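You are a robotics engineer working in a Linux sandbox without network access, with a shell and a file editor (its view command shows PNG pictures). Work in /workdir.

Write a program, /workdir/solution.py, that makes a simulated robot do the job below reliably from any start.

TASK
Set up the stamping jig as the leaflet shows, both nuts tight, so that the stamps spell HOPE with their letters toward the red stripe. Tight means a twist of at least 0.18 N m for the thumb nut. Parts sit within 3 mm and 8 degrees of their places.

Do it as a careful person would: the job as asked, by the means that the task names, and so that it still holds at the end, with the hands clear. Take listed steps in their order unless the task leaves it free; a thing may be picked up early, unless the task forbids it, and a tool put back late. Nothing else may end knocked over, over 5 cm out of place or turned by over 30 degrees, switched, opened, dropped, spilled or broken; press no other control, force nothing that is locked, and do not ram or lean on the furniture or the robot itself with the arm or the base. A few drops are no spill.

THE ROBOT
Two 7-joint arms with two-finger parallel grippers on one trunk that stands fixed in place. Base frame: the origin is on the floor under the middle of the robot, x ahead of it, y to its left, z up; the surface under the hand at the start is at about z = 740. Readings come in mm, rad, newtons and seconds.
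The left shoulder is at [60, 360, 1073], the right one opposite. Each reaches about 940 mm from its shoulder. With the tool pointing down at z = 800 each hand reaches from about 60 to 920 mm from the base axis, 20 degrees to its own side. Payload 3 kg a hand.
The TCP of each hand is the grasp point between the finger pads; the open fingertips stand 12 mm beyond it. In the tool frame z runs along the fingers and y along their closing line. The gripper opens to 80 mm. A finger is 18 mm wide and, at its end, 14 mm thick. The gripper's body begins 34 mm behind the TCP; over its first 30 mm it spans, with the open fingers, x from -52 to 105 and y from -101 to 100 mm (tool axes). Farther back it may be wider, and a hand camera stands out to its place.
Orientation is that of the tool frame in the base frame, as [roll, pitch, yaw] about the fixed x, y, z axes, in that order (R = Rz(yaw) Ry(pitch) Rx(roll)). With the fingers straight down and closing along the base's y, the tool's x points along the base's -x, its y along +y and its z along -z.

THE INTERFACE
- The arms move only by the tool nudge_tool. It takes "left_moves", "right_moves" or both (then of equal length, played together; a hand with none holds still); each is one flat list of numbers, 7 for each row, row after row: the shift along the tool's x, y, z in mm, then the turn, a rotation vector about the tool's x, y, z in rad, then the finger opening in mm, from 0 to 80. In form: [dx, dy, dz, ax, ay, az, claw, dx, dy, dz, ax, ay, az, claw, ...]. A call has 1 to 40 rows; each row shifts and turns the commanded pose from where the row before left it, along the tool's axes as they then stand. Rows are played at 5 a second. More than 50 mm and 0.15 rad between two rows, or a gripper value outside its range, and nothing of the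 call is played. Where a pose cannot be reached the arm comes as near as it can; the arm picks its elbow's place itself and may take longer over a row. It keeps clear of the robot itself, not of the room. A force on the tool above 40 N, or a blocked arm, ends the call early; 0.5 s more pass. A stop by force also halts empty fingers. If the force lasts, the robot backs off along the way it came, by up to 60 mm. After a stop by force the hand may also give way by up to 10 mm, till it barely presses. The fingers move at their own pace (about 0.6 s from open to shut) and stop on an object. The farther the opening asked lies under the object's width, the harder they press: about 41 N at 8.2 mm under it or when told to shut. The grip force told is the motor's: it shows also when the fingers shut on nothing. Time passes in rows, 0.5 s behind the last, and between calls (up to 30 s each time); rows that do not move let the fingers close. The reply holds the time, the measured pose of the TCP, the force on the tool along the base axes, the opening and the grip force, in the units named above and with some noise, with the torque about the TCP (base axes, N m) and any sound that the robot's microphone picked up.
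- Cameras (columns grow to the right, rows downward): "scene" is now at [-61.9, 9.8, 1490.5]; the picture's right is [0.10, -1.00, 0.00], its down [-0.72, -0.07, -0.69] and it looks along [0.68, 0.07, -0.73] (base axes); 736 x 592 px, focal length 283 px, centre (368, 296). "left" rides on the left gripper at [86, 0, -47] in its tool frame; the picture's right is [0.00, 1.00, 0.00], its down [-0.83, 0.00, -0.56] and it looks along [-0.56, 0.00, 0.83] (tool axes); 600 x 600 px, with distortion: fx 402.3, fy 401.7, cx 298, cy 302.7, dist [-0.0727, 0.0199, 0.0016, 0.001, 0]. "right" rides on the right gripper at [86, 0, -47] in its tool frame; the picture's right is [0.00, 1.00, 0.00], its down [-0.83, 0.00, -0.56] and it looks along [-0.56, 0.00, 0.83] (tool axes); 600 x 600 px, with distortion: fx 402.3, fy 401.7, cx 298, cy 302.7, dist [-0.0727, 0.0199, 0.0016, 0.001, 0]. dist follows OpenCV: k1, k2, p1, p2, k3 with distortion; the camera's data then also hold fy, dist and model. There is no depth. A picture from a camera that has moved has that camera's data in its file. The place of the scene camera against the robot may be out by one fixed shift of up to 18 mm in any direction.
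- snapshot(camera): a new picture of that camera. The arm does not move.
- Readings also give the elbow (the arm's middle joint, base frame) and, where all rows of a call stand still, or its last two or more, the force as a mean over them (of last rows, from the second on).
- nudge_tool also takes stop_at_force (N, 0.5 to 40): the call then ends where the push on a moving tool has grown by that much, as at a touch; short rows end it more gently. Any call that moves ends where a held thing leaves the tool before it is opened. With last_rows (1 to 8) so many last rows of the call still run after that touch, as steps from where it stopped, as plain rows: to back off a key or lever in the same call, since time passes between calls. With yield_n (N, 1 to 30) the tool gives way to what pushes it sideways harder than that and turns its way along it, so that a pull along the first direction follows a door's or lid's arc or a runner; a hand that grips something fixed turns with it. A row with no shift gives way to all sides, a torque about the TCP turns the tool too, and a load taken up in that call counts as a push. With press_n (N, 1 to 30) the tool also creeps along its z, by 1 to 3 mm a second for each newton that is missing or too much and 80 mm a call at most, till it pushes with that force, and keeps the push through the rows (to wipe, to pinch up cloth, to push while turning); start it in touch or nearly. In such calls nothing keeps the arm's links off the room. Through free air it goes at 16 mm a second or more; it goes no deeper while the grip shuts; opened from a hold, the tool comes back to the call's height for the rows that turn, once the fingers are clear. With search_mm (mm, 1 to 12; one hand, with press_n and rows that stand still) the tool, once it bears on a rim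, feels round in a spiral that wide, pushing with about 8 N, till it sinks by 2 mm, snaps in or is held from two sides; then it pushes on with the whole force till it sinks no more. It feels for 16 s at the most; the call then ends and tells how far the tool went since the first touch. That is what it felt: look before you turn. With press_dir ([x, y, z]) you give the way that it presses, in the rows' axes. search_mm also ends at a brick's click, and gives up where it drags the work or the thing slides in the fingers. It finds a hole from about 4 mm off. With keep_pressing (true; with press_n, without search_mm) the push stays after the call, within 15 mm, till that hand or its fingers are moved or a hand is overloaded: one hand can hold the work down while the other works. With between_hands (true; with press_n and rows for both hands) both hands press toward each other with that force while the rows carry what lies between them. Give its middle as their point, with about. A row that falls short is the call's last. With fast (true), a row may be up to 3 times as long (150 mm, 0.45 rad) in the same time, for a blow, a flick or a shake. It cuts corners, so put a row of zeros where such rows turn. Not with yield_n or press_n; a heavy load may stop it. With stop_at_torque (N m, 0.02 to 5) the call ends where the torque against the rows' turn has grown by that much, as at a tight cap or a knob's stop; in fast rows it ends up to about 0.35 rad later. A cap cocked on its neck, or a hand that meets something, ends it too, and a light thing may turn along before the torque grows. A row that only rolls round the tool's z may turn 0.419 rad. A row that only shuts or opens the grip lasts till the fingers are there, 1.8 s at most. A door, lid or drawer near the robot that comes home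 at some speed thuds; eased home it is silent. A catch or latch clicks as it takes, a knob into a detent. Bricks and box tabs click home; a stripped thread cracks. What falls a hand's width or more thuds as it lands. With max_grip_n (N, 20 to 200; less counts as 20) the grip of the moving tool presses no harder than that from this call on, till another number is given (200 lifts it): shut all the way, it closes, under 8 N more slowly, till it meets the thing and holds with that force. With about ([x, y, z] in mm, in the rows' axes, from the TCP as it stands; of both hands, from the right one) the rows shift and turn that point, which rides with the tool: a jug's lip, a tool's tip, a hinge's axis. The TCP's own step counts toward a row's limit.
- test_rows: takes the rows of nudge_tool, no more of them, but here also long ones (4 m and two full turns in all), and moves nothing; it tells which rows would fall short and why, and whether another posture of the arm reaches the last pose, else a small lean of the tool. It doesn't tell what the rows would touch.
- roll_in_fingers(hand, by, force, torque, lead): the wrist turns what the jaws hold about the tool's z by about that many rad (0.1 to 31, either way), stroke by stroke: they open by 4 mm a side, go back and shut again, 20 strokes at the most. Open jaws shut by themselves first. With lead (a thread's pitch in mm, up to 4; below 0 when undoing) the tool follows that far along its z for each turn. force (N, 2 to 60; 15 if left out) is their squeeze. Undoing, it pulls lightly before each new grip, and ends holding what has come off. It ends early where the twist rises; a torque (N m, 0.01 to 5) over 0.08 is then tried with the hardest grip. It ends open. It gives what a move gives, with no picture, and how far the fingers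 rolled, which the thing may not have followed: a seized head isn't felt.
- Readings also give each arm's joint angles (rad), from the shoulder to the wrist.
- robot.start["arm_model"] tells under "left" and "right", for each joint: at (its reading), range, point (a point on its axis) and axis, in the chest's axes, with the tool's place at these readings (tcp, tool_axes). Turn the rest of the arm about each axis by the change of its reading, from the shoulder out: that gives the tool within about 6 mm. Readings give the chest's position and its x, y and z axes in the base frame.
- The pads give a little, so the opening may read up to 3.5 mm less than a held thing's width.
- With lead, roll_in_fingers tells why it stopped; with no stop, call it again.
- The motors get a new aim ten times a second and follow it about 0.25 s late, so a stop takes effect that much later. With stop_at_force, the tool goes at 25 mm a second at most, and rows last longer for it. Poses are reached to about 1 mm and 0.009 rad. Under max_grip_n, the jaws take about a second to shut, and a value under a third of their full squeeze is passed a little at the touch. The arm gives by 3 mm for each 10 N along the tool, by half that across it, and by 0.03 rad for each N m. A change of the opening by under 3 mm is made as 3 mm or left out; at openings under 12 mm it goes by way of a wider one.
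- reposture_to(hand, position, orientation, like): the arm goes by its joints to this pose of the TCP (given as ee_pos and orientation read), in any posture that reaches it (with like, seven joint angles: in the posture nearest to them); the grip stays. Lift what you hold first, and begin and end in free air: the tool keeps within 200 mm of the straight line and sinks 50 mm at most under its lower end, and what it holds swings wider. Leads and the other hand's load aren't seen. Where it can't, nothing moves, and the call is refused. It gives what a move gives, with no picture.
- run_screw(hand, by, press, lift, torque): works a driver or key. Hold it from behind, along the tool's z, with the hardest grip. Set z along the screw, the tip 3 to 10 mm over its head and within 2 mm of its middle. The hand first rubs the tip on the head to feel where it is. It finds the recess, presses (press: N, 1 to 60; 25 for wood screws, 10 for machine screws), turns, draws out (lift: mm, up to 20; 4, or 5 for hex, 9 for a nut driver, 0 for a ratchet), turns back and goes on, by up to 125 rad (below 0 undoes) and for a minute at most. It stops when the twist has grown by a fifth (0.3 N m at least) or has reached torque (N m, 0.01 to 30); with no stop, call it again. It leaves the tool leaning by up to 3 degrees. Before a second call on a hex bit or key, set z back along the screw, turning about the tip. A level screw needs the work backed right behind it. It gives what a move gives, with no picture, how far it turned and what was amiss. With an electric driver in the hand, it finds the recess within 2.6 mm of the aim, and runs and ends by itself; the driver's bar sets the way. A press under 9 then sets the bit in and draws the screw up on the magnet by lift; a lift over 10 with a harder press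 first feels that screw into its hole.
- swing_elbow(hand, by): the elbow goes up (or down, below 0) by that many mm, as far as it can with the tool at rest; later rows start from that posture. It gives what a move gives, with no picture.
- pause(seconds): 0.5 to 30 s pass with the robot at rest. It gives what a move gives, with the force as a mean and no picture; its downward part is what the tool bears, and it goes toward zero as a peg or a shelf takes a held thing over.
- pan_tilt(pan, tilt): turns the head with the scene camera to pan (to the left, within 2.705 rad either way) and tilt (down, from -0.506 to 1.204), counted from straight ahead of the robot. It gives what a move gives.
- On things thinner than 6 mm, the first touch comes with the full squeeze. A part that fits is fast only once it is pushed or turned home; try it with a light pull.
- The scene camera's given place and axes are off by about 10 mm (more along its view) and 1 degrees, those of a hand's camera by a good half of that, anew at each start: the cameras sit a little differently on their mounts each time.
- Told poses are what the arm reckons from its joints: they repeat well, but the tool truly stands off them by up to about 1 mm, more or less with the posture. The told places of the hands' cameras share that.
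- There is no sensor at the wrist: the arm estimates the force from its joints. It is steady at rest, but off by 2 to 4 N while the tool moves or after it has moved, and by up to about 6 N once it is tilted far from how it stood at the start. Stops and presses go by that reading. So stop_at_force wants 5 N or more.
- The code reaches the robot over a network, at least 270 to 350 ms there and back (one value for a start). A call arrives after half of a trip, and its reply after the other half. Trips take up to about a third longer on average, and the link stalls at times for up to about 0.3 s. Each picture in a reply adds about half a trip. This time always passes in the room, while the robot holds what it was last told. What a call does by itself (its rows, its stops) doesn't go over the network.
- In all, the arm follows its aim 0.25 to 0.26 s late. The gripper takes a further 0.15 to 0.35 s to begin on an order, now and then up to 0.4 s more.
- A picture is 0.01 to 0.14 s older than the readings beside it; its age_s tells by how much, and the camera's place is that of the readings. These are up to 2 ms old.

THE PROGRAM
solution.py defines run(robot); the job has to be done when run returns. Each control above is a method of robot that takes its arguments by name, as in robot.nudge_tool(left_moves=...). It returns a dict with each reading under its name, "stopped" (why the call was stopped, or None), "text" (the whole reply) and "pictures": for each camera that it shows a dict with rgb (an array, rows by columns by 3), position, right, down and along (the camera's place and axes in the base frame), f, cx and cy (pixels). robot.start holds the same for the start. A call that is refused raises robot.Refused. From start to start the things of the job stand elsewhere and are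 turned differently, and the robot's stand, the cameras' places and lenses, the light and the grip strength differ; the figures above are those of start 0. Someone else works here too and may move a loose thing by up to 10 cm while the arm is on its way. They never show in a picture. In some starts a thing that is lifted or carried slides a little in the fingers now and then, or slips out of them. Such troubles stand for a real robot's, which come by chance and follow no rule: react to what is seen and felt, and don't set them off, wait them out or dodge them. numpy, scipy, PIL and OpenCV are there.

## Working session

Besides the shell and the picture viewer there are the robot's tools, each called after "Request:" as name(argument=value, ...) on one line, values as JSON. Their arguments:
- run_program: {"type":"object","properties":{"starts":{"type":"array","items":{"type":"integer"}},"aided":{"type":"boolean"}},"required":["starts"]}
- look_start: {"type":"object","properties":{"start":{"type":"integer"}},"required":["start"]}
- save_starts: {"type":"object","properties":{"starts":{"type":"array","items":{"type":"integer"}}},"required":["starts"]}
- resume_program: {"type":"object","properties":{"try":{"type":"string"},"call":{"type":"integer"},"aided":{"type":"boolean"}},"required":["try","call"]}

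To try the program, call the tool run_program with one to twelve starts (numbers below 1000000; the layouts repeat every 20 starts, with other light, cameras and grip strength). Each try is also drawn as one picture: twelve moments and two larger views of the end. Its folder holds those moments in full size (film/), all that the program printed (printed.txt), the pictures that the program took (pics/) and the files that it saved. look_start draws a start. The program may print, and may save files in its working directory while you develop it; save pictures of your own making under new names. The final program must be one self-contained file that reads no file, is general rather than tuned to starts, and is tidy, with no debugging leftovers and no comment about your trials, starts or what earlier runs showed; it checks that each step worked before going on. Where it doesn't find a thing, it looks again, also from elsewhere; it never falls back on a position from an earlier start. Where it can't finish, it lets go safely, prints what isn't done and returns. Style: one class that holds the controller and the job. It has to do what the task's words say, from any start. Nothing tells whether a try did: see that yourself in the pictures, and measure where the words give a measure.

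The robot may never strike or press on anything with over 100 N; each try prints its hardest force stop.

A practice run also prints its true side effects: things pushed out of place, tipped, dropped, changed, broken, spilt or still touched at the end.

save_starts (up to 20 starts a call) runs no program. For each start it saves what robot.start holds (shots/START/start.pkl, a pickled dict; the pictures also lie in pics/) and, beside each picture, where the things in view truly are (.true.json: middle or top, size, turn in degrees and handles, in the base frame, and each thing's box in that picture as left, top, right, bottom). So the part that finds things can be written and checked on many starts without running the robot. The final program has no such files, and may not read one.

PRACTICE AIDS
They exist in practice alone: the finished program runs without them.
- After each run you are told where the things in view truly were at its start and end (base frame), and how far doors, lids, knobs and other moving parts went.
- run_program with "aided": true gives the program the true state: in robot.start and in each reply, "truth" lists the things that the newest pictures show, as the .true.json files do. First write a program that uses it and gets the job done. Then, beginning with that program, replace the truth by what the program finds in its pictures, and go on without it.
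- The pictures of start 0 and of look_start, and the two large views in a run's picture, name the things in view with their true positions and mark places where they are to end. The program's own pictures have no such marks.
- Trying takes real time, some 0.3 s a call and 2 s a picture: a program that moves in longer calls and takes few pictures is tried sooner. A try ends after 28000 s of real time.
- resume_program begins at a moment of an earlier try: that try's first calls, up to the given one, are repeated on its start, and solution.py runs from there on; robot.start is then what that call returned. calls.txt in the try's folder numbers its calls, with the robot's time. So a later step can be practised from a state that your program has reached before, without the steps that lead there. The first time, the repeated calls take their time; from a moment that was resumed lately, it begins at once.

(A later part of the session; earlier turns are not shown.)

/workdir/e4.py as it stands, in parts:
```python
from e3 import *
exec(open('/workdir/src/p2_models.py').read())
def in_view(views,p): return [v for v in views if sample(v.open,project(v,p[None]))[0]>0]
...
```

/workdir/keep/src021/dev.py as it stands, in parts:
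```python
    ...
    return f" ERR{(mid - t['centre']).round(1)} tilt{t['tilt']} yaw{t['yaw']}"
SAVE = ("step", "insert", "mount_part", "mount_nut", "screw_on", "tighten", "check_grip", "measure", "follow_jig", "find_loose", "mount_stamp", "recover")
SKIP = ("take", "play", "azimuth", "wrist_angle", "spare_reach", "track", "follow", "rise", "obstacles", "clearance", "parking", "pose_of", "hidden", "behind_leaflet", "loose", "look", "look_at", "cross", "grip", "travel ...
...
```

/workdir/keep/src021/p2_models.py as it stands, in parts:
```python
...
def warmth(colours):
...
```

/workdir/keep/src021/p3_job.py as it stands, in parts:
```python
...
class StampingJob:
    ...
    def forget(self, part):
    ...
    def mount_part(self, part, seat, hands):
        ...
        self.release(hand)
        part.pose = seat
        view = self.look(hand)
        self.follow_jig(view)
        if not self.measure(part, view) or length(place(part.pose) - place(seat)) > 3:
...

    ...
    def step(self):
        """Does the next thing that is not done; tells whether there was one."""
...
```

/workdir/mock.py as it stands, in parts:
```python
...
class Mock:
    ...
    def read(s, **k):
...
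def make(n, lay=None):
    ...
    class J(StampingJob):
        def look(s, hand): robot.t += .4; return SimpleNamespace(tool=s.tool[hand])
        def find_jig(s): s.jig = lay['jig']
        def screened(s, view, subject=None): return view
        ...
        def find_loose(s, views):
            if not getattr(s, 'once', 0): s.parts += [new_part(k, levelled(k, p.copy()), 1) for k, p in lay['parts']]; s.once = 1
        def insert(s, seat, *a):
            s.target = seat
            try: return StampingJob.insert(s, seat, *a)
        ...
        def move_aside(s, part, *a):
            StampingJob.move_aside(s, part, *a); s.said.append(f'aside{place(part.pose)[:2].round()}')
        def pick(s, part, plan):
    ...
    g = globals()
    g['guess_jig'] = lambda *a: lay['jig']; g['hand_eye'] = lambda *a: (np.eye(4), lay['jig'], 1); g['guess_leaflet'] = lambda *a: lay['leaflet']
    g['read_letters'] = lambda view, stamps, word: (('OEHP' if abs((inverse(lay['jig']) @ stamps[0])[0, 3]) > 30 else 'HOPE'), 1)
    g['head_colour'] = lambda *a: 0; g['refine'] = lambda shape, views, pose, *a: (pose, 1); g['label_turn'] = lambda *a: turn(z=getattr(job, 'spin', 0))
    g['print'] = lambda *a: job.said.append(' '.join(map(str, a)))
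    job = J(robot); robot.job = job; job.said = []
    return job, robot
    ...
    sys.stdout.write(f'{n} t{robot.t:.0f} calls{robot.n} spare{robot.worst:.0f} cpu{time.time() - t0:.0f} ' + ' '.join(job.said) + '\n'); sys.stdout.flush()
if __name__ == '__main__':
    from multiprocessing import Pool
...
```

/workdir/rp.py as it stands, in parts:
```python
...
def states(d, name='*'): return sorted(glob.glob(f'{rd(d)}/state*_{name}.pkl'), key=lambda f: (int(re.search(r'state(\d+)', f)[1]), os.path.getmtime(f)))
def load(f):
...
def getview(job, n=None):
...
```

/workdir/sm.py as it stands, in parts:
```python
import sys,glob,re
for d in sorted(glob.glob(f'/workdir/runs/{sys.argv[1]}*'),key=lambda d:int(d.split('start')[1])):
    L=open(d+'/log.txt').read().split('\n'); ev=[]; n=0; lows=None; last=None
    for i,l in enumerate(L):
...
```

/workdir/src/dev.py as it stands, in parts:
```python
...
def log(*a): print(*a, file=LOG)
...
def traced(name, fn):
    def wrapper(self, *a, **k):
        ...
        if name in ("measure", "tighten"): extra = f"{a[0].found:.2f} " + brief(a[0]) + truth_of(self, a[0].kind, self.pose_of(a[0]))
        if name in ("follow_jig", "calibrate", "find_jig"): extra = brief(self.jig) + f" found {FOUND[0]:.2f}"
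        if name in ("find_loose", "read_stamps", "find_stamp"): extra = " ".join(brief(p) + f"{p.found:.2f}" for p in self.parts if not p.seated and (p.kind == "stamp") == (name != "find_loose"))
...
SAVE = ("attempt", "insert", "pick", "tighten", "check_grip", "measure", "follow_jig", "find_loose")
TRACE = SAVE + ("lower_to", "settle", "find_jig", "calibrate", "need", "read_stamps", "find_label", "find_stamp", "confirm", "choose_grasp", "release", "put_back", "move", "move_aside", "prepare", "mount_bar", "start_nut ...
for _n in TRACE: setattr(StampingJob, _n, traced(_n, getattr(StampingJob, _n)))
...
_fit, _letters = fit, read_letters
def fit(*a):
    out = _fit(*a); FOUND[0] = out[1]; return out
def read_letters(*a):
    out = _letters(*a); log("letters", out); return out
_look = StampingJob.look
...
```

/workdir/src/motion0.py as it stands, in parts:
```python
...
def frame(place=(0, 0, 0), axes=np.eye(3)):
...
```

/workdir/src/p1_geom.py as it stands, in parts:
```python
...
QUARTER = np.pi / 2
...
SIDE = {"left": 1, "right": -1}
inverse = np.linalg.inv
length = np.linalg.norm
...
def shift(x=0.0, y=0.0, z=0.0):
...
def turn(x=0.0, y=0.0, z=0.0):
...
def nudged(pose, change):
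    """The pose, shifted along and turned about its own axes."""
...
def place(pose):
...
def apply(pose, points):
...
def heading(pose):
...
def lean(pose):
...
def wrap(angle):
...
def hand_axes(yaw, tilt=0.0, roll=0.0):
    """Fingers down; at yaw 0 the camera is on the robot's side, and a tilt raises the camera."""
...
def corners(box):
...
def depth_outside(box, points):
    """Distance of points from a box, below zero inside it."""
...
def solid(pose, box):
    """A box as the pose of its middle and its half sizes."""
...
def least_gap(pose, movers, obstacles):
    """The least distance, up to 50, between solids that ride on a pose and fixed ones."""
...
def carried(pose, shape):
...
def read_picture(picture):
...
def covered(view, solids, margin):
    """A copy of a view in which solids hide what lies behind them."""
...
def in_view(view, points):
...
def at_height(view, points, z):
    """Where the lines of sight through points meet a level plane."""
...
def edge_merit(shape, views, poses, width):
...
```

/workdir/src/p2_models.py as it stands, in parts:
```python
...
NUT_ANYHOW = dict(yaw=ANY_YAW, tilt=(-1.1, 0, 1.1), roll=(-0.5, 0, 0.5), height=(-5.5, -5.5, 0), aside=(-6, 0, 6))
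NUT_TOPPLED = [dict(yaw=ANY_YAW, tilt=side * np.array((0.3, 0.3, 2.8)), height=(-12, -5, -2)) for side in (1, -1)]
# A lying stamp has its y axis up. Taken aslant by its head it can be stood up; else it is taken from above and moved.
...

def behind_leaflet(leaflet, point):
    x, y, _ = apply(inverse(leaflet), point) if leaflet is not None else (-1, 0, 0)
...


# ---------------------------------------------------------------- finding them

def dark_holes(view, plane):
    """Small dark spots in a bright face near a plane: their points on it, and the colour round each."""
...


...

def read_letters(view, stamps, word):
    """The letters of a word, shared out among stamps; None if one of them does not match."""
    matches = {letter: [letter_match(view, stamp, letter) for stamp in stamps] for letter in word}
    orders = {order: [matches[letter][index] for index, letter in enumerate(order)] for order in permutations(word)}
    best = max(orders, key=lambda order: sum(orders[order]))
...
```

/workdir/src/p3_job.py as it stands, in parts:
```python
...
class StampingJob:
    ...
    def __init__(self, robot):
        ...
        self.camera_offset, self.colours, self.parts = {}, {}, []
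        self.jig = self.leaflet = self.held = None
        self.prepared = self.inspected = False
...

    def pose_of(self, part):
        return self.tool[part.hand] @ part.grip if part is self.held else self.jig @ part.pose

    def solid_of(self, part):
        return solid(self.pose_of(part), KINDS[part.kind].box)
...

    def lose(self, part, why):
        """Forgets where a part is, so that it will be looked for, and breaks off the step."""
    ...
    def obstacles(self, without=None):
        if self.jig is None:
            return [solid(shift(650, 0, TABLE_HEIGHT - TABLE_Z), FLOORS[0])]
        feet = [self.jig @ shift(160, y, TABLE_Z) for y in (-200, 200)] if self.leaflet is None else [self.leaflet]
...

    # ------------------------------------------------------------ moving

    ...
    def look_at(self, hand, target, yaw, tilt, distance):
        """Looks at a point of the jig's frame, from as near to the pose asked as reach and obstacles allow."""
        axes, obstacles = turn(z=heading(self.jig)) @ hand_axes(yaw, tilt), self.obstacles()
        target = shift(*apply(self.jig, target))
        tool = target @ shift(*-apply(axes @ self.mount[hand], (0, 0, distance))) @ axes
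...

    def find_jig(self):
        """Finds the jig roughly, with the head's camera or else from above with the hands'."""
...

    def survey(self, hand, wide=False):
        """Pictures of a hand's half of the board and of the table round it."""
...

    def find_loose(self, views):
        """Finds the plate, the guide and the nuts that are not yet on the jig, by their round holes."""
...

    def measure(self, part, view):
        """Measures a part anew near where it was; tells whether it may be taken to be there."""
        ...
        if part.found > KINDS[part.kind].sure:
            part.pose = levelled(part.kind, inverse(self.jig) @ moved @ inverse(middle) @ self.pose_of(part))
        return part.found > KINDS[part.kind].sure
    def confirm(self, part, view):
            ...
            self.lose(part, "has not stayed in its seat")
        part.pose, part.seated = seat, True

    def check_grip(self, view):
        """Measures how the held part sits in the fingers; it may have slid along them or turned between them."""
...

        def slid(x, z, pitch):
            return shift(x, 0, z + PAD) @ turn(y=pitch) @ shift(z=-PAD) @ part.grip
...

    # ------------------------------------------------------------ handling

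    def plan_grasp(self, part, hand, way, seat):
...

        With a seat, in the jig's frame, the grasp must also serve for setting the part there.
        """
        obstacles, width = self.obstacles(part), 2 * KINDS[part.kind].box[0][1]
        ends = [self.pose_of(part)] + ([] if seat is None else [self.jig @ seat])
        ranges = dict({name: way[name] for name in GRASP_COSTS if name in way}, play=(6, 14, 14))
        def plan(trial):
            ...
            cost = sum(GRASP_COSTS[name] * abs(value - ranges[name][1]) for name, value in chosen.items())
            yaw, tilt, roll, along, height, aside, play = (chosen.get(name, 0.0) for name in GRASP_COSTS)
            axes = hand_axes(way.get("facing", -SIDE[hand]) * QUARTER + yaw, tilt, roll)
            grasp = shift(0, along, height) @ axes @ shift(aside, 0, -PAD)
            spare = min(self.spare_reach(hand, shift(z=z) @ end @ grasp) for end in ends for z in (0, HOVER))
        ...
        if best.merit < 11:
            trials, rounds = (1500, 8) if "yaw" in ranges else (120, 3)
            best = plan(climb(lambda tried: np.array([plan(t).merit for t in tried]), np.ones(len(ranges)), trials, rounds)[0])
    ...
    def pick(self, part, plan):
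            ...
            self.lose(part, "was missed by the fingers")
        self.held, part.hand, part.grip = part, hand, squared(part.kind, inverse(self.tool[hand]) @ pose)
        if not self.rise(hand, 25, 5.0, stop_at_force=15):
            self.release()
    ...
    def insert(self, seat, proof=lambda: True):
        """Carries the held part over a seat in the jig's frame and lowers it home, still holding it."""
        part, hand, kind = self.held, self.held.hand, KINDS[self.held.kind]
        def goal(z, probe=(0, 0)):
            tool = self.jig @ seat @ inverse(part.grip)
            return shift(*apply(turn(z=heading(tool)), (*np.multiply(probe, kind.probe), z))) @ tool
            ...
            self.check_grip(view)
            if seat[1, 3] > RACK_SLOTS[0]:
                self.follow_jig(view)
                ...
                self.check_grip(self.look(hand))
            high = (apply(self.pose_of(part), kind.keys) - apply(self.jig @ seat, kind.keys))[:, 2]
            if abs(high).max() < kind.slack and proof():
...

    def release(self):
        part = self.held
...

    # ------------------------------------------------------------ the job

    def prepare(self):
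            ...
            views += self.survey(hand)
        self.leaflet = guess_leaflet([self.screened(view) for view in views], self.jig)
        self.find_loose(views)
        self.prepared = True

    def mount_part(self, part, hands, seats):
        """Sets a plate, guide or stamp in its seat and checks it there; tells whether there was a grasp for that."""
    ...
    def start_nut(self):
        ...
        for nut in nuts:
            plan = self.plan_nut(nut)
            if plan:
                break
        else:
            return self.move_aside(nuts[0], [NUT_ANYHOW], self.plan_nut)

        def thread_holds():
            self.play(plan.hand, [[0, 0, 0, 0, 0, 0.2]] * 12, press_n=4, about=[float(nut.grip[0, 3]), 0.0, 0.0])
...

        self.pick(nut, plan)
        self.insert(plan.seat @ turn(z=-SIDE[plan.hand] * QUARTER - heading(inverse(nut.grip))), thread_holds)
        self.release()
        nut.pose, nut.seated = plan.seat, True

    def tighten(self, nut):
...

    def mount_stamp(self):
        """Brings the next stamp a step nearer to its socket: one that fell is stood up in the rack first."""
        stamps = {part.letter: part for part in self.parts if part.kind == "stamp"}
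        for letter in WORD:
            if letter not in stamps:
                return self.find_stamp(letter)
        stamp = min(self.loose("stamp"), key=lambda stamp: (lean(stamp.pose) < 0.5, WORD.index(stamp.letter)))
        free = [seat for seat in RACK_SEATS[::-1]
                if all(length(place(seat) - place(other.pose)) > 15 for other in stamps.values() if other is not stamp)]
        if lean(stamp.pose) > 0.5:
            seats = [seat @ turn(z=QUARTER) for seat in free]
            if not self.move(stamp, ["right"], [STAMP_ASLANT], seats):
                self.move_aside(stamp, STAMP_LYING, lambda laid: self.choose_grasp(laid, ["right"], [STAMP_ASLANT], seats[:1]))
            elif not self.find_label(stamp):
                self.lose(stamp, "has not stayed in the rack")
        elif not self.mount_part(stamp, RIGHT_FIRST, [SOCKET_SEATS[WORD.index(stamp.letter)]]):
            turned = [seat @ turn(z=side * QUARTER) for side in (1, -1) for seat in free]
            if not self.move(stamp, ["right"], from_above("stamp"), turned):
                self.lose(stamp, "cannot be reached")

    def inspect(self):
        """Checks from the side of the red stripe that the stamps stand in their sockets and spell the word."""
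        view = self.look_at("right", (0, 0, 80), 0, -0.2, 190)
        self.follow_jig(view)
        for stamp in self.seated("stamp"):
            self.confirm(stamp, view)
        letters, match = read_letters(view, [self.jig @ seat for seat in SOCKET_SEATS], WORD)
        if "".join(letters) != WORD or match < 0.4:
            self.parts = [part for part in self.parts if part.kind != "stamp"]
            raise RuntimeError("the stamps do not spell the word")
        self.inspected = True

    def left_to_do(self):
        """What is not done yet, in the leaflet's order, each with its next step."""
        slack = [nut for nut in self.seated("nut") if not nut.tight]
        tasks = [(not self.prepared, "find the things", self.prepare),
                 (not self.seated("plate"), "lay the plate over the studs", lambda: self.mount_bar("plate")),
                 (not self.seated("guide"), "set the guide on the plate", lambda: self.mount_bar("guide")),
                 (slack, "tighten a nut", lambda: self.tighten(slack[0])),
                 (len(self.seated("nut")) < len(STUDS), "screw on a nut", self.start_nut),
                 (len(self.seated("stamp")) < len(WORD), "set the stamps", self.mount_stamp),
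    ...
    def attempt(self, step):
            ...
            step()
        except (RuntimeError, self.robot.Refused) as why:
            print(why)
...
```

```bash
cd /workdir && python - <<'EOF'
def sub(s, old, new, n=1):
    assert s.count(old) >= 1, old
    assert n == 0 or s.count(old) == n, (s.count(old), old)
    return s.replace(old, new)
def between(s, a, b, new):
    i = s.index(a); j = s.index(b, i); return s[:i] + new + s[j:]
p='src/p2_models.py'; s=open(p).read()
s=sub(s,"tilt=side * np.array((0.3, 0.3, 2.8))","tilt=side * np.array((0.5, 0.7, 2.8))")
open(p,'w').write(s)
p='src/p3_job.py'; s=open(p).read()
s=sub(s,"self.jig = self.leaflet = self.held = None","self.board = self.jig = self.leaflet = self.held = self.taken_at = None")
s=between(s,"    def pose_of(","    def solid_of",'''    def base_of(self, part):
        return self.jig if part.seated else self.board

    def pose_of(self, part):
        return self.tool[part.hand] @ part.grip if part is self.held else self.base_of(part) @ part.pose

    def placed(self, seat):
        return (self.jig if on_jig(seat) else self.board) @ seat

''')
s=between(s,"    def lose(","    # ------------------------------------------------------------ moving",'''    def forget(self, *parts):
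        """What is forgotten will be looked for."""
        self.parts = [other for other in self.parts if all(other is not part for part in parts)]

    def lose(self, part, why):
        self.forget(part)
        if part is self.held:
            self.held = None
        raise RuntimeError(f"the {part.kind} {why}")

    def obstacles(self, without=None):
        if self.board is None:
            return [solid(shift(650, 0, TABLE_HEIGHT - TABLE_Z), FLOORS[0])]
        feet = [self.board @ shift(160, y, TABLE_Z) for y in (-200, 200)] if self.leaflet is None else [self.leaflet]
        return ([solid(self.board, box) for box in FLOORS + BOARD_FITTINGS] + [solid(self.jig, box) for box in JIG_BODY]
                + [solid(foot @ LEAFLET_SLOPE, LEAFLET) for foot in feet]
                + [self.solid_of(part) for part in self.parts if part is not without and part is not self.held])

''')
s=sub(s,"Looks at a point of the jig's frame,","Looks at a point of the board's frame,")
s=sub(s,"turn(z=heading(self.jig)) @ hand_axes(yaw, tilt)","turn(z=heading(self.board)) @ hand_axes(yaw, tilt)")
s=sub(s,"target = shift(*apply(self.jig, target))","target = shift(*apply(self.board, target))")
s=between(s,"    def find_jig(","    def survey(",'''    def masked(self, views, kinds):
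        """Copies of views without the leaflet, which has pictures of all the things, and without some kinds of parts."""
        sheet = [] if self.leaflet is None else [solid(self.leaflet @ LEAFLET_SLOPE, [*LEAFLET[:2], (-1, 0)])]
        return [covered(view, sheet + [self.solid_of(part) for part in self.parts if part.kind in kinds], 3) for view in views]

    def find_board(self):
        """Finds the board roughly, with the head's camera or else from above with the hands'."""
        def views():
            yield read_picture(self.robot.start["pictures"]["scene"])
            for pan in (0.0, 0.4, -0.4):
                for hand in SIDE:
                    self.park(hand)
                self.take(self.robot.pan_tilt(pan=pan, tilt=0.8))
                yield read_picture(self.robot.snapshot(camera="scene")["pictures"]["scene"])
            for hand in SIDE:
                self.travel(hand, shift(520, 120 * SIDE[hand], TABLE_HEIGHT + 320) @ hand_axes(0, 0.15), 80.0)
                yield self.look(hand)

        for view in views():
            self.board = self.jig = guess_painted(view, BOARD_PAINT, shift(650, 0, TABLE_HEIGHT - TABLE_Z), (280, 380, 0.7), 7000)
            if self.board is not None:
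                nearer = self.look_at("right", (-20, 0, 15), 0, 0, 260)
                self.board = self.jig = guess_painted(nearer, BOARD_PAINT, self.board, (120, 120, 0.3), 2000)
            if self.board is not None:
                return
        raise RuntimeError("the jig is not in sight")

    def calibrate(self, hand):
        """Learns how a hand's camera sits on its mount, from several views of the bare jig."""
        views = [self.look_at(hand, (-20, 0, 15), SIDE[hand] * yaw, tilt, distance) for yaw, tilt, distance in [
            (0, 0, 260), (0.8, -0.2, 180), (0, 0.3, 160), (-0.8, -0.35, 190), (-2.2, -0.1, 190), (-1.57, 0.25, 170)]]
        board = guess_painted(views[0], BOARD_PAINT, self.board, (120, 120, 0.3), 2000)
        offset, board, found = hand_eye(views, self.board if board is None else board)
        self.board = self.jig = board if found > 0.3 else None
        if found < 0.6:
            raise RuntimeError(f"the {hand} camera's pictures of the jig do not agree")
        self.camera_offset[hand] = offset

    def follow_jig(self, view):
        """Measures the jig anew, since it stands loose on the board."""
        top = (self.seated("guide") or self.seated("plate") or [None])[0]
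        marks = np.vstack([STRIPE, ANVIL if top is None else carried(top.pose, edges_of(top))])
        view = self.screened(view, top)
        jig, found = refine(marks, [view], self.jig, (2, 2, 1e-3, 1e-5, 1e-5, 0.02), (10, 6, 4, 3, 2, 2))
        if found < 0.5:
            jig = guess_painted(view, JIG_PAINT, self.jig, (110, 110, 0.3), 2000)
            if jig is not None:
                jig, found = refine(marks, [view], jig, (4, 4, 1e-3, 1e-5, 1e-5, 0.03), (14, 10, 6, 4, 3, 2, 2))
        if found < 0.5:
            raise RuntimeError("the jig is not seen well enough")
        self.jig = jig

''')
s=between(s,"    def find_loose(","    def measure(",'''    def note(self, kind, views, guesses, spread, reaches=(6, 4, 3, 2, 2)):
        """Notes a loose part where the best of some guesses fits; tells whether one did."""
        pose, found = max((refine(KINDS[kind].edges, views, guess, spread, reaches) for guess in guesses), key=lambda fitted: fitted[1])
        pose = inverse(self.board) @ pose
        if found > 0.65 and -12 < pose[2, 3] < 90:
            self.parts.append(new_part(kind, levelled(kind, pose), found))
            return True

    def known(self, view, point, kinds):
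        """Whether the line of sight to a point meets the top of a known part of some kinds."""
        return any(depth_outside(KINDS[part.kind].box, apply(inverse(pose), at_height(view, point, pose[2, 3]))) < 3
                   for part in self.parts if part.kind in kinds for pose in [self.pose_of(part)])

    def find_bars(self, views, holes):
        """Finds the plate and the guide by their pairs of round holes."""
        kinds = [kind for kind in ("guide", "plate") if not self.seated(kind)]
        for view, spots in zip(views, holes):
            for (one, _), (other, _) in combinations(spots, 2):
                if 105 < length(one - other) < 170 and not self.known(view, one, kinds) and not self.known(view, other, kinds):
                    near = showing(views, (one + other) / 2)
                    for kind in kinds:
                        pose = guess_bar(kind, view, near, one, other)
                        if pose is not None and self.note(kind, near, [pose], (3, 3, 3, 0.05, 0.1, 0.05)):
                            break
        if kinds and not self.loose(kinds[-1]):
            self.note(kinds[-1], showing(views, place(self.jig)), [self.jig @ SEATS[kinds[-1]]], (2, 2, 1, 0.01, 0.01, 0.02))
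        self.forget(*self.loose("plate")[1:], *self.loose("guide")[1:])

    def find_nuts(self, views, holes):
        """Finds the nuts by their holes, or by their colour if they stand on their rim."""
        kinds, fitting = ["nut"] + ["plate", "guide"] * (not self.seated("guide")), ((2, 2, 3, 0.2, 0.2, 1e-3), (3, 2, 2))
        for (view, spots), height in product(zip(views, holes), (14, 50)):
            for hole, colour in spots:
                hole = at_height(view, hole, self.board[2, 3] + height)
                if (warmth(colour) > 0.3 and colour[1] > 0.55 * colour[0] and not self.known(view, hole, kinds)
                        and (height < 20 or length(hole - place(self.jig)) < 120)):
                    self.note("nut", showing(views, hole), guess_nuts(view, showing(views, hole), hole), *fitting)
        for _ in range(self.lacking("nut")):
            rest = self.masked(views, kinds)
            any(self.note("nut", showing(rest, spot), guess_toppled_nuts(showing(rest, spot), spot), *fitting)
                for spot in coloured_spots(rest, self.board, BRASS)[:3])
        self.forget(*self.loose("nut")[len(STUDS) - len(self.seated("nut")):])

    def find_loose(self, views):
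        """Finds the plate, the guide and the nuts that are not yet on the jig."""
        self.forget(*self.loose("plate"), *self.loose("guide"), *self.loose("nut"))
        views = [covered(view, [solid(self.board, RACK_HOLES)], 3) for view in self.masked(views, ["stamp"])]
        holes = [dark_holes(view, self.board @ shift(z=14)) for view in views]
        self.find_bars(views, holes)
        self.find_nuts(views, holes)

    def lacking(self, kind):
        return (len(STUDS) if kind == "nut" else 1) - len(self.seated(kind) + self.loose(kind))

    def need(self, kind):
        """The loose parts of a kind; looks for those that are not known."""
        for wide in (False, True):
            if self.lacking(kind):
                self.find_loose([view for hand in SIDE for view in self.survey(hand, wide)])
        if not self.loose(kind):
            raise RuntimeError(f"no {kind} is in sight")
        return self.loose(kind)

    def read_stamps(self):
        """Finds the stamps in the rack, reads their letters and notes their colours."""
        self.parts = stamps = [new_part("stamp", seat) for seat in RACK_SEATS]
        for yaw, distance in [(0, 170), (0.3, 150), (-0.3, 190)]:
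            view = self.look_at("right", (65, np.mean(RACK_SLOTS), 55), yaw, -0.25, distance)
            letters = all(self.measure(stamp, view) for stamp in stamps) and read_letters(view, map(self.pose_of, stamps), WORD)
            if letters:
                for stamp, letter in zip(stamps, letters):
                    stamp.letter, self.colours[letter] = letter, head_colour(view, self.pose_of(stamp))
                return
        raise RuntimeError("the stamps in the rack cannot be read")

    def find_label(self, stamp):
        """Looks round an upright stamp and makes the face with the label its front; tells whether it is there."""
        head = apply(inverse(self.board) @ self.pose_of(stamp), (0, 0, -14))
        views = [self.look_at("right", head, yaw, -0.15, 170) for yaw in (-0.7, 0.7)]
        there = all([self.measure(stamp, view) for view in views])
        stamp.pose = stamp.pose @ label_turn([self.screened(view, stamp) for view in views], self.pose_of(stamp), self.colours[stamp.letter])
        return there

    def find_stamp(self, letter):
        """Finds a stamp that has left its place, by the colour of its head."""
        colour = self.colours[letter]
        for hands, wide in [(["right"], False), (RIGHT_FIRST, True)]:
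            views = self.masked([view for hand in hands for view in self.survey(hand, wide)], ["stamp", "nut"])
            for spot in coloured_spots(views, self.board, colour)[:3]:
                away, seat = min(((length(apply(self.placed(seat), (0, 0, -14)) - spot), seat)
                                  for seat in RACK_SEATS + SOCKET_SEATS), key=lambda pair: pair[0])
                stamp = new_part("stamp", inverse(self.board) @ self.placed(seat), letter=letter)
                self.parts.append(stamp)
                if away < 15 and self.find_label(stamp):
                    if seat is SOCKET_SEATS[WORD.index(letter)] and abs(heading(stamp.pose)) < 0.5:
                        stamp.pose, stamp.seated = seat, True
                    return
                self.forget(stamp)
                head = apply(inverse(self.board), spot)
                hand = "right" if head[1] < 100 else "left"
                near = self.masked([self.look_at(hand, head, SIDE[hand] * yaw, 0.3, 190) for yaw in (0.7, -0.4, -1.5)], ["stamp", "nut"])
                pose, found = refine(STAMP, near, guess_stamp(near, spot, colour), (2, 2, 2, 0.04, 0.04, 0.15))
                if found > 0.5:
                    return self.parts.append(new_part("stamp", inverse(self.board) @ pose, found, letter))
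        raise RuntimeError(f"the stamp {letter} is not in sight")

''')
s=sub(s,"levelled(part.kind, inverse(self.jig) @ moved @ inverse(middle) @ self.pose_of(part))","levelled(part.kind, inverse(self.base_of(part)) @ moved @ inverse(middle) @ self.pose_of(part))")
s=sub(s,"        part.pose, part.seated = seat, True\n\n    def check_grip","        part.pose = seat\n\n    def check_grip")
s=between(s,"        def slid(x, z, pitch):","    # ------------------------------------------------------------ handling",'''        def slid(x, z, pitch, roll):
            return shift(x, 0, z + PAD) @ turn(roll, pitch) @ shift(z=-PAD) @ part.grip

        def fitted(start, spread, reaches, doubt):
            values, found = fit(edges, [view], lambda values: [inverse(view.eye) @ nudged(view.tool, values) @ start],
                                np.array(spread), reaches)
            grip = nudged(np.eye(4), values) @ start
            return found - doubt * (1 + length(place(grip) - place(part.grip)) / 15), found, grip

        choices = [fitted(part.grip, (1.5, 0.4, 0.02, 0.003, 0.001, 0.003), (6, 4, 3, 2), 0)]
        searches = [(reach, pitch, 0.01) for pitch in (0.001, 0.3) for reach in (5, 15)] + [(4, 0.3, 0.55)] * (part.kind == "nut")
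        for reach, pitch, roll in searches:
            if max(choice[0] for choice in choices) < 0.75:
                slide, _ = climb(lambda trials: edge_merit(edges, [view], [view.tool @ slid(*trial) for trial in trials], 3),
                                 (reach, reach, pitch, roll), 1200)
                choices.append(fitted(slid(*slide), (3, 0.6, 3, roll / 4, pitch / 6, 0.003), (10, 6, 4, 3, 2), 0.09 + pitch / 4))
        _, part.found, part.grip = max(choices, key=lambda choice: choice[0])
        if part.found < 0.3:
            raise RuntimeError(f"the {part.kind} is not seen well in the fingers")

''')
s=sub(s,"With a seat, in the jig's frame, the grasp","With a seat, the grasp")
s=sub(s,"([] if seat is None else [self.jig @ seat])","([] if seat is None else [self.placed(seat)])")
s=sub(s,"yaw, tilt, roll, along, height, aside, play =","yaw, tilt, roll, spin, along, height, aside, play =")
s=sub(s,"QUARTER + yaw, tilt, roll)\n","QUARTER + yaw, tilt, roll) @ turn(z=spin)\n")
s=sub(s,'''trials, rounds = (1500, 8) if "yaw" in ranges else (120, 3)''','''trials, rounds = (1500, 8) if "yaw" in way else (400, 5) if "spin" in way else (120, 3)''')
s=sub(s,'''        self.held, part.hand, part.grip = part, hand, squared(part.kind, inverse(self.tool[hand]) @ pose)
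''','''        self.held, self.taken_at = part, self.tool[hand]
        part.hand, part.grip = hand, squared(part.kind, inverse(self.taken_at) @ pose)
''')
s=sub(s,"over a seat in the jig's frame and lowers","over a seat and lowers")
s=sub(s,"tool = self.jig @ seat @ inverse(part.grip)","tool = self.placed(seat) @ inverse(part.grip)")
s=sub(s,"if seat[1, 3] > RACK_SLOTS[0]:","if on_jig(seat):")
s=sub(s,"apply(self.jig @ seat, kind.keys)","apply(self.placed(seat), kind.keys)")
s=between(s,"    def release(","    # ------------------------------------------------------------ the job",'''    def release(self, seat=None):
        part = self.held
        part.pose = inverse(self.board) @ self.pose_of(part) if seat is None else seat
        self.held, part.seated = None, seat is not None and on_jig(seat)
        self.grip(part.hand, self.reading[part.hand + "_width"] + 10)
        self.rise(part.hand, HOVER)

    def put_back(self):
        """Sets the held part down where it was taken from, or failing that straight down."""
        part = self.held
        if self.attempt(lambda: self.travel(part.hand, shift(z=30) @ self.taken_at)):
            self.settle(part.hand, shift(z=25) @ self.taken_at, 0.5)
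        if self.held:
            self.lower_to(part.hand, self.board[2, 3] + TABLE_Z)
            self.release()
            self.forget(part)

    def move(self, part, hands, ways, seats):
        """Takes a part and sets it in one of some seats; tells whether there was a grasp that allows it."""
        plan = self.choose_grasp(part, hands, ways, seats)
        if plan:
            self.pick(part, plan)
            self.insert(plan.seat)
            self.release(plan.seat)
        return plan is not None

    def move_aside(self, part, ways, suits):
        """Takes a part that lies awkwardly and lays it, as level as may be, on a free spot that suits the next step.

        Tells whether there was a grasp for that.
        """
        plan = self.choose_grasp(part, RIGHT_FIRST, ways)
        if plan is None:
            return False
        self.pick(part, plan)
        hand, box, obstacles = plan.hand, KINDS[part.kind].box, self.obstacles()
        outline = apply(part.grip, edges_of(part)[:, 0] if part.kind == "nut" else corners(box))
        up = apply(turn(y=np.pi), part.grip[:3, 1 if part.kind == "stamp" else 2])
        axis, swing = np.cross(up, (0, 0, 1)), np.arctan2(length(up[:2]), up[2])

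        def laying(x, y, yaw, angle):
            axes = turn(z=yaw) @ turn(*angle * axis / (length(axis) + 1e-9)) @ turn(y=np.pi)
            points = apply(axes, outline)
            return self.board @ shift(x, y) @ shift(*-points.mean(0)[:2], -points[:, 2].min()) @ axes

        def effort(choice):
            return (length(place(laying(*choice)) - place(self.tool[hand])) / 100 - 60 * choice[3]
                    + abs(wrap(choice[2] - heading(self.tool[hand]))))

        spots = product((-50, -20, 15), (-230, -190, -150, -120, 115, 190), np.arange(-3, 3.3, 0.4))
        angles = {min(swing, angle) for angle in np.arange(0.1, 0.9, 0.04)}
        for *spot, angle in sorted([(*spot, angle) for spot in spots for angle in angles], key=effort):
            tool, rest = laying(*spot, angle), laying(*spot, swing) @ part.grip
            if (self.spare_reach(hand, tool) > 12 and self.clearance(shift(z=1.5) @ tool, 2 * box[0][1] + 12, obstacles) > 1
                    and least_gap(rest, [solid(np.eye(4), box)], obstacles[len(FLOORS):]) > 17
                    and suits(new_part(part.kind, levelled(part.kind, inverse(self.board) @ rest)))):
                self.travel(hand, shift(z=25) @ tool)
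                self.lower_to(hand, tool[2, 3] - 15)
                self.release()
                self.forget(part)
                return True
        raise RuntimeError(f"no free spot for the {part.kind}")

''')
s=sub(s,'''        if self.jig is None:
            self.find_jig()''','''        if self.board is None:
            self.find_board()''')
s=sub(s,"for view in views], self.jig)","for view in views], self.board)")
s=between(s,"    def mount_part(","        def thread_holds",'''    def work_on(self, parts, *steps):
        """Takes the first step that can be done with one of some parts."""
        if not any(step(part) for step in steps for part in parts):
            self.forget(*parts)
            raise RuntimeError(f"the {parts[0].kind} cannot be reached")

    def mount(self, part, hands, seats):
        """Sets a plate, guide or stamp in its seat and checks it there; tells whether there was a grasp for that."""
        if not self.move(part, hands, from_above(part.kind), seats):
            return False
        view = self.look(part.hand)
        self.attempt(lambda: self.follow_jig(view))
        self.confirm(part, view)
        return True

    def mount_bar(self, kind):
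        ways, seats = from_above(kind), [SEATS[kind], SEATS[kind] @ turn(z=np.pi)]
        self.work_on(self.need(kind), lambda bar: self.mount(bar, LEFT_FIRST, seats),
                     lambda bar: self.move_aside(bar, ways, lambda laid: self.choose_grasp(laid, LEFT_FIRST, ways, seats)))

    def plan_nut(self, nut):
        """A grasp with which a nut can be screwed onto a free stud, or None."""
        taken = [other.pose[1, 3] for other in self.seated("nut")]
        for hand in RIGHT_FIRST:
            seats = [shift(0, y, NUT_START_Z) for y in sorted(STUDS, key=lambda y: -SIDE[hand] * y) if y not in taken]
            if nut.pose[2, 2] > 0.999 and self.spare_reach(hand, self.jig @ seats[0] @ hand_axes(0)) > 12:
                plan = self.choose_grasp(nut, [hand], [NUT_UPRIGHT])
                if plan:
                    plan.seat = seats[0]
                    return plan

    def mount_nut(self):
        self.work_on(self.need("nut"), self.start_nut,
                     lambda nut: self.move_aside(nut, [NUT_ANYHOW] if nut.pose[2, 2] > 0.5 else NUT_TOPPLED, self.plan_nut))

    def start_nut(self, nut):
        """Sets a nut on a stud and turns it until the thread holds it; tells whether there was a grasp for that."""
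''')
s=sub(s,'''        self.pick(nut, plan)
        self.insert(plan.seat @ turn(z=-SIDE[plan.hand] * QUARTER - heading(inverse(nut.grip))), thread_holds)
        self.release()
        nut.pose, nut.seated = plan.seat, True
''','''        plan = self.plan_nut(nut)
        if plan:
            self.pick(nut, plan)
            self.insert(plan.seat @ turn(z=-SIDE[plan.hand] * QUARTER - heading(inverse(nut.grip))), thread_holds)
            self.release(plan.seat)
        return plan is not None
''')
s=between(s,"    def mount_stamp(","    def left_to_do",'''    def mount_stamp(self):
        """Brings a stamp a step nearer to its socket."""
        known = [part.letter for part in self.parts]
        for letter in WORD:
            if letter not in known:
                return self.find_stamp(letter)
        stamps = sorted(self.loose("stamp"), key=lambda stamp: (lean(stamp.pose) < 0.5, WORD.index(stamp.letter)))
        self.work_on(stamps, lambda stamp: self.set_stamp(stamp) if lean(stamp.pose) < 0.5 else self.stand_stamp_up(stamp))

    def free_slots(self, stamp):
        others = [place(other.pose) for other in self.loose("stamp") if other is not stamp]
        return [seat for seat in RACK_SEATS[::-1] if all(length(place(seat) - other) > 15 for other in others)]

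    def set_stamp(self, stamp):
        """Sets an upright stamp in its socket, or else turns it in the rack; tells whether either could be done."""
        turned = [seat @ turn(z=side * QUARTER) for side in (1, -1) for seat in self.free_slots(stamp)]
        return (self.mount(stamp, RIGHT_FIRST, [SOCKET_SEATS[WORD.index(stamp.letter)]])
                or abs(heading(stamp.pose)) > 2.3 and self.move(stamp, ["right"], from_above("stamp"), turned))

    def stand_stamp_up(self, stamp):
        """Stands a fallen stamp in the rack, or else lays it where that is easier; tells whether either could be done."""
        seats = [seat @ turn(z=QUARTER) for seat in self.free_slots(stamp)]
        if not self.move(stamp, ["right"], [STAMP_ASLANT], seats):
            return self.move_aside(stamp, STAMP_LYING, lambda laid: self.choose_grasp(laid, ["right"], [STAMP_ASLANT], seats[:1]))
        if not self.find_label(stamp):
            self.lose(stamp, "has not stayed in the rack")
        return True

    def inspect(self):
        """Checks from the side of the red stripe that the stamps stand in their sockets and spell the word."""
        view = self.look_at("right", apply(inverse(self.board) @ self.jig, (0, 0, 80)), 0, -0.2, 190)
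        self.follow_jig(view)
        for stamp in self.seated("stamp"):
            self.confirm(stamp, view)
        if read_letters(view, [self.jig @ seat for seat in SOCKET_SEATS], WORD) != WORD:
            self.forget(*self.seated("stamp"))
            raise RuntimeError("the stamps do not spell the word")
        self.inspected = True

''')
s=sub(s,'"screw on a nut", self.start_nut)','"screw on a nut", self.mount_nut)')
s=sub(s,"except (RuntimeError, self.robot.Refused) as why:","except (RuntimeError, ValueError, self.robot.Refused) as why:")
open(p,'w').write(s)
p='src/p2_models.py'; s=open(p).read()
s=between(s,"def behind_leaflet","# ---------------------------------------------------------------- finding them",'''def on_jig(seat):
    """Seats on the jig are given in its frame, those in the rack in the board's."""
    return abs(seat[1, 3]) < 100


''')
s=sub(s,"def dark_holes(",'''def showing(views, point):
    return [view for view in views if in_view(view, point[None])[0]] or views


def dark_holes(''')
s=sub(s,'''    matches = {letter: [letter_match(view, stamp, letter) for stamp in stamps] for letter in word}
    orders = {order: [matches[letter][index] for index, letter in enumerate(order)] for order in permutations(word)}''',
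'''    matches = [{letter: letter_match(view, stamp, letter) for letter in word} for stamp in stamps]
    orders = {order: [match[letter] for match, letter in zip(matches, order)] for order in permutations(word)}''')
open(p,'w').write(s)
p='src/dev.py'; s=open(p).read()
s=sub(s,'"find_jig"','"find_board"',0); s=sub(s,'"start_nut", ','"mount_nut", ')
s=sub(s,'''def read_letters(*a):
    out = _letters(*a); log("letters", out); return out''','''def read_letters(view, stamps, word):
    stamps = list(stamps); out = _letters(view, stamps, word); log("letters", out, np.array([max(letter_match(view, st, l) for l in word) for st in stamps])); return out''')
open(p,'w').write(s)
p='sm.py'; s=open(p).read()
s=sub(s,'''ev.append('L'+''.join(re.findall(r"'(\\w)'",s))+re.search(r'(\\d\\.\\d\\d)',s)[1])''','''ev.append(s.split()[1]+str(min(map(float,re.findall(r'\\d\\.\\d*',s)))))''')
open(p,'w').write(s)
p='rp.py'; s=open(p).read()
s=sub(s,"job.n = int(re.search(r'state(\\d+)', f)[1]); return job","""job.n = int(re.search(r'state(\\d+)', f)[1])
    if not hasattr(job, 'board'):
        job.board = job.jig if 'state42_' in f or job.n < 43 else load(states(job.dir, 'find_loose')[0]).jig
        for p in job.parts:
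            if not p.seated and p.kind != 'stamp': p.pose = inverse(job.board) @ job.jig @ p.pose
    return job""")
open(p,'w').write(s)
p='mock.py'; s=open(p).read()
s=sub(s,"def find_jig(s): s.jig = lay['jig']","def find_board(s): s.jig = s.board = lay['jig']")
s=sub(s,"g['guess_jig']","g['guess_painted']")
s=sub(s,"""            if not getattr(s, 'once', 0): s.parts += [new_part(k, levelled(k, p.copy()), 1) for k, p in lay['parts']]; s.once = 1""",
"""            if not getattr(s, 'once', 0): s.parts += [new_part(k, levelled(k, p.copy()), 1) for k, p in lay['parts']]; s.once = 1
            s.parts += s.laid; s.laid = []
        def find_stamp(s, letter): s.find_loose([])""")
s=sub(s,"""            StampingJob.move_aside(s, part, *a); s.said.append(f'aside{place(part.pose)[:2].round()}')""",
"""            if not StampingJob.move_aside(s, part, *a): return False
            P = part.pose; k = 1 if part.kind == 'stamp' else 2; a = np.degrees(np.arccos(P[2, k])); mid = apply(P, np.mean(KINDS[part.kind].box, 1))
            s.said.append(f'aside{mid[:2].round()}{a:.0f}'); ax = np.cross(P[:3, k], (0, 0, 1)); ax /= length(ax) + 1e-9
            goal = 0 if a < 70 else 90 if a < 114 else 180
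            P = turn(*ax * np.radians(a - goal)) @ shift(*-mid) @ P; P = shift(*mid[:2], 13 if goal == 90 else 6 if k == 1 else -KINDS[part.kind].box[2][0] / 2) @ P
            part.pose = levelled(part.kind, P); s.laid.append(part); return True""")
s=sub(s,"job.said = []","job.said = []; job.laid = []")
s=sub(s,"(('OEHP' if abs((inverse(lay['jig']) @ stamps[0])[0, 3]) > 30 else 'HOPE'), 1)","'OEHP' if abs((inverse(lay['jig']) @ list(stamps)[0])[0, 3]) > 30 else 'HOPE'")
open(p,'w').write(s)
EOF
sh build.sh; cat > t20.py <<'EOF'
from rp import *
import time
from multiprocessing import Pool
def work(f):
    cv2.setNumThreads(1); t0=time.time()
    job=load(f); L=open(job.dir+'/log.txt').read(); ns=re.findall(r'> find_loose\(\((.*?)\)\) #%d\n'%job.n,L)[0]; ns=[int(x) for x in re.findall(r'\d+',ns)][:6]
    views=[getview(job,n) for n in ns]; T={tuple(t['centre']):t for v in views for t in v.truth if t['name'].split()[-1] in KINDS}
    job.find_loose(views); out=[]
    for p in job.loose('plate')+job.loose('guide')+job.loose('nut'):
        pose=job.pose_of(p); mid=apply(pose,np.mean(KINDS[p.kind].box,1)); c=min([c for c in T if p.kind in T[c]['name']],key=lambda c:length(mid-c)); e=mid-c
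        out.append(f"{p.kind[0]}{p.found:.2f}"+(f"{e.round().astype(int)}" if length(e)>1.9 else '')+(f"t{T[c]['tilt']}/{np.degrees(np.arccos(pose[2,2])):.0f}" if T[c]['tilt'] or pose[2,2]<1 else ''))
    return f"{job.dir[-2:]}#{job.n} lack{[job.lacking(k) for k in ('plate','guide','nut')]} {time.time()-t0:.0f}s ".replace('lack[0, 0, 0]','')+' '.join(out).replace('  ',' ').replace('[ ','[')
if __name__=='__main__':
    fs=[]
    for d in sorted(glob.glob('/workdir/runs/'+sys.argv[1]+'*')):
        S=states(d,'find_loose'); fs+=S[:2] if d[-2:] in('28','29') else S
    for r in Pool(2).imap(work,fs): print(r,flush=True)
EOF
export OMP_NUM_THREADS=1 OPENBLAS_NUM_THREADS=1; timeout 570 python t20.py 022
```

```text
20#42  20s p1.00t0/0 g1.00t0/0 n0.87[1 1 -1]t0/9 n0.84t0/0
20#81  11s g1.00t0/0 n0.88t0/0 n0.81t0/0
20#107  13s g1.00t0/0 n0.91t0/0 n0.74t0/0
24#42  14s p0.88t0/0 g1.00t0/0 n0.88[1 0 -2]t19/16 n0.76t43/41
24#161  19s n0.80[-2 -1 2]t41/40
24#199  5s n0.92[10 -4 -12]t41/48
24#239  7s n0.93t0/0
28#42  21s p1.00t0/0 g1.00t0/0 n0.93t0/0 n0.86t18/16
28#173  14s n0.85t18/16
29#42  13s p0.96t0/0 g1.00t0/0 n0.90t0/0 n0.86t0/0
29#117  21s n0.88t0/0 n0.73[7 2 -3]t90/100
30#42  17s p1.00t0/0 g1.00t0/0 n0.94t18/17 n0.91t0/0
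30#64  20s p1.00t0/0 g1.00t0/0 n0.92t18/16 n0.91t0/0
30#86  23s p1.00[-2 1 -1]t0/0 g1.00t0/0 n0.93t18/16 n0.91t0/0
30#212  20s n0.79t180/178
30#246  19s n0.78t180/179
30#264  9s n0.72t180/174
30#289  9s n0.77t180/179
30#408  16s n0.97t0/0
31#42  18s p1.00t0/0 g1.00t0/0 n0.92t0/0 n0.82t0/0
31#88  12s g1.00t0/0 n0.93t0/0 n0.83t0/10
32#42  44s p1.00t0/0 g1.00t0/0 n0.92[0 0 -2]t0/0 n0.91t16/15
33#42  14s p0.96t0/0 g1.00t11/13 n0.93t0/0 n0.93t0/0
35#42  13s p0.96t0/0 g1.00t0/0 n0.92t0/0 n0.80t17/21
36#42  13s p1.00t0/0 g1.00t0/0 n0.93t39/38 n0.90[2 1 -3]t0/0
38#42  21s p1.00t0/0 g1.00t0/0 n0.92t0/0 n0.88t0/0
38#159  44s n0.93t0/0
39#42  10s p1.00t0/0 g1.00t0/0 n0.94t35/34 n0.86t0/0
39#161  2s n0.94t19/18
```

```bash
cd /workdir && python - <<'EOF'
def sub(s, old, new, n=1):
    assert s.count(old) >= 1, old
    assert n == 0 or s.count(old) == n, (s.count(old), old)
    return s.replace(old, new)
p='src/p3_job.py'; s=open(p).read()
s=sub(s,'''    def note(self, kind,''','''    def look_round(self, point):
        """Close pictures, from three sides, of a point of the board's frame."""
        hand = "right" if point[1] < 100 else "left"
        return [self.look_at(hand, point, SIDE[hand] * yaw, 0.3, 190) for yaw in (0.7, -0.4, -1.5)]

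    def note(self, kind,''')
s=sub(s,'''    def lacking(self, kind):''','''    def search(self, views):
        """Finds the loose parts; a nut that does not lie flat on the board is looked at from nearer."""
        self.find_loose(views)
        odd = [place(nut.pose) for nut in self.loose("nut") if nut.pose[2, 2] < 0.999 or abs(nut.pose[2, 3] - 14) > 2]
        if odd:
            self.find_loose([view for point in odd for view in self.look_round(point)] + views)

    def lacking(self, kind):''')
s=sub(s,"self.find_loose([view for hand in SIDE for view in self.survey(hand, wide)])","self.search([view for hand in SIDE for view in self.survey(hand, wide)])")
s=sub(s,"        self.find_loose(views)\n        self.prepared","        self.search(views)\n        self.prepared")
s=sub(s,'''                head = apply(inverse(self.board), spot)
                hand = "right" if head[1] < 100 else "left"
                near = self.masked([self.look_at(hand, head, SIDE[hand] * yaw, 0.3, 190) for yaw in (0.7, -0.4, -1.5)], ["stamp", "nut"])
''','''                near = self.masked(self.look_round(apply(inverse(self.board), spot)), ["stamp", "nut"])
''')
open(p,'w').write(s)
EOF
cat > t22.py <<'EOF'
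from rp import *
import rp, collections
from multiprocessing import Pool
F=[0]; _fit=fit
def fit2(*a): o=_fit(*a); F[0]=o[1]; return o
rp.fit=fit2
def work(d):
    cv2.setNumThreads(1); R=[]; J=None
    for f in states(d,'follow_jig')[:70]:
        job=load(f); v=getview(job)
        if J is not None: job.jig=J
        try: job.follow_jig(v)
        except RuntimeError: R.append((d[-2:],job.n,'FAIL',F[0])); continue
        J=job.jig; t=[t for t in v.truth if t['name']==('stamp guide' if job.seated('guide') else 'stamping jig')]
        if t: R.append((d[-2:],job.n,'ok',F[0],*(place(J)[:2]-t[0]['centre'][:2]),np.degrees(wrap(2*(heading(J)-np.radians(t[0]['yaw']+90)))/2)))
    return R
if __name__=='__main__':
    R=sum(Pool(2).map(work,sorted(glob.glob('/workdir/runs/022*'))),[])
    A=np.array([r[3:] for r in R if r[2]=='ok']); print(len(A),A.mean(0),A.std(0),A.min(0),A.max(0))
    for r in R:
        if r[2]!='ok' or r[3]<.7 or max(map(abs,r[4:]))>1.6: print(r[:3],np.round(r[3:],2))
EOF
export OMP_NUM_THREADS=1 OPENBLAS_NUM_THREADS=1; timeout 570 python t22.py | head -30; cat > t23.py <<'EOF'
from rp import *
for d in sorted(glob.glob('/workdir/runs/022*')):
    L=open(d+'/log.txt').read(); m=re.findall(r'> inspect\(\) #(\d+)',L)
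    if not m: continue
    f=[f for f in states(d,'follow_jig') if int(re.search(r'state(\d+)',f)[1])>int(m[-1])][0]; job=load(f); v=getview(job); job.follow_jig(v)
    a=[letter_match(v,job.jig@s,l) for s,l in zip(SOCKET_SEATS,WORD)]
    for st in job.seated('stamp'): st.p0=st.pose; job.measure(st,v)
    print(d[-2:],np.array(a),[ (place(s.pose)-place(s.p0))[:2].round(1).tolist() for s in job.seated('stamp')],np.array([s.found for s in job.seated('stamp')]),np.array([letter_match(v,job.pose_of(s),s.letter) for s in job.seated('stamp')]))
job=load([f for f in states('022_start38','measure') if 'state303' in f][0])
for ns in ((301,303),(319,321)):
    st=[p for p in job.parts if p.letter=='E'][0]; st.pose=RACK_SEATS[1]; vs=[getview(job,n) for n in ns]; ok=[job.measure(st,v) for v in vs]
    print(ok,place(st.pose),np.degrees(heading(label_turn([job.screened(v,st) for v in vs],job.pose_of(st),job.colours['E']))))
EOF
python t23.py
```

```text
395 [ 0.92 -0.14 -0.02 -0.06] [0.1  0.52 0.82 0.31] [ 0.51 -2.04 -4.01 -1.3 ] [1.   1.49 2.06 1.22]
('20', 118, 'FAIL') [0.]
('24', 67, 'ok') [ 0.59  0.82  0.09 -0.13]
('24', 91, 'ok') [ 0.58  0.46 -1.36 -0.14]
('24', 271, 'ok') [ 0.91 -0.62 -3.32  0.31]
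('24', 275, 'ok') [0.65 0.23 0.06 0.39]
('29', 60, 'ok') [ 0.69  0.28 -0.59 -0.11]
('29', 71, 'ok') [ 0.6  -0.92 -0.91 -0.58]
('29', 145, 'ok') [ 0.6  -0.8  -0.5   0.01]
('30', 123, 'ok') [ 0.78 -2.04 -0.17 -0.8 ]
('30', 180, 'ok') [ 0.88 -0.8   2.06 -0.47]
('30', 422, 'ok') [ 0.6  -1.16 -0.23 -0.1 ]
('30', 443, 'ok') [ 0.63 -1.23 -0.72 -0.04]
('30', 447, 'ok') [ 0.77 -0.47 -2.08  0.89]
('31', 66, 'ok') [ 0.53  1.02 -0.47 -0.23]
('31', 103, 'FAIL') [0.2]
('31', 117, 'ok') [ 0.79  0.34 -1.62 -0.22]
('31', 194, 'ok') [ 0.6  -0.56 -1.18 -1.3 ]
('31', 211, 'ok') [ 0.79  0.37 -2.54  0.23]
('31', 215, 'FAIL') [0.37]
('31', 220, 'ok') [ 0.6  -0.78 -3.97  0.69]
('31', 226, 'ok') [ 0.89  0.26 -3.31 -0.76]
('32', 67, 'ok') [0.51 0.75 0.91 0.14]
('32', 80, 'ok') [0.56 0.85 0.86 0.42]
('32', 91, 'ok') [ 0.59  0.1  -1.68 -0.05]
('32', 165, 'ok') [ 0.67 -0.58 -0.35 -0.2 ]
('32', 184, 'FAIL') [0.36]
('32', 189, 'FAIL') [0.31]
('32', 196, 'ok') [ 0.83  0.11 -4.01  0.62]
('32', 203, 'ok') [ 0.82  0.29 -1.79 -0.19]
20 [0.95 0.79 0.95 0.88] [[0.9, 0.9], [0.7, 0.8], [0.7, 1.0], [0.7, 0.6]] [0.86 0.64 0.54 0.53] [0.84 0.89 0.96 0.95]
24 [0.96 0.84 0.94 0.87] [[0.1, 0.3], [0.3, -0.1], [0.3, 0.6], [3.3, -0.1]] [0.89 0.58 0.63 0.59] [0.84 0.86 0.94 0.94]
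30 [0.96 0.82 0.96 0.87] [[0.9, 0.2], [1.0, 0.7], [0.2, 0.4], [0.6, 0.7]] [0.91 0.68 0.67 0.65] [0.82 0.87 0.95 0.95]
31 [0.96 0.83 0.96 0.89] [[-0.1, 0.2], [-0.6, 0.5], [-0.4, -0.0], [0.5, 0.9]] [0.89 0.66 0.6  0.79] [0.84 0.88 0.96 0.95]
32 [0.57 0.35 0.69 0.57] [[-0.0, 1.3], [-0.2, 2.0], [-0.8, 1.0], [-0.1, 1.6]] [0.89 0.64 0.6  0.62] [0.79 0.85 0.93 0.95]
33 [0.95 0.83 0.94 0.88] [[0.8, 0.3], [1.2, 0.0], [0.8, 0.2], [1.5, 0.1]] [0.89 0.59 0.63 0.64] [0.83 0.88 0.95 0.95]
36 [0.95 0.79 0.95 0.89] [[0.3, -0.4], [-0.4, -0.1], [-0.0, -0.5], [0.2, 0.2]] [0.84 0.6  0.57 0.59] [0.8  0.88 0.95 0.96]
38 [0.93 0.85 0.95 0.47] [[-0.7, 0.6], [-0.8, 0.4], [-0.5, 0.6], [1.8, 0.6]] [0.66 0.61 0.91 0.8 ] [0.95 0.95 0.47 0.85]
39 [0.95 0.83 0.96 0.9 ] [[0.5, -0.2], [-0.0, -0.3], [0.5, -0.3], [0.3, -0.1]] [0.76 0.63 0.67 0.64] [0.83 0.89 0.96 0.95]
[np.True_, np.True_] [  62.7  -167.48   71.95] -0.0
[np.True_, np.True_] [  63.3  -166.32   71.92] -0.0
```

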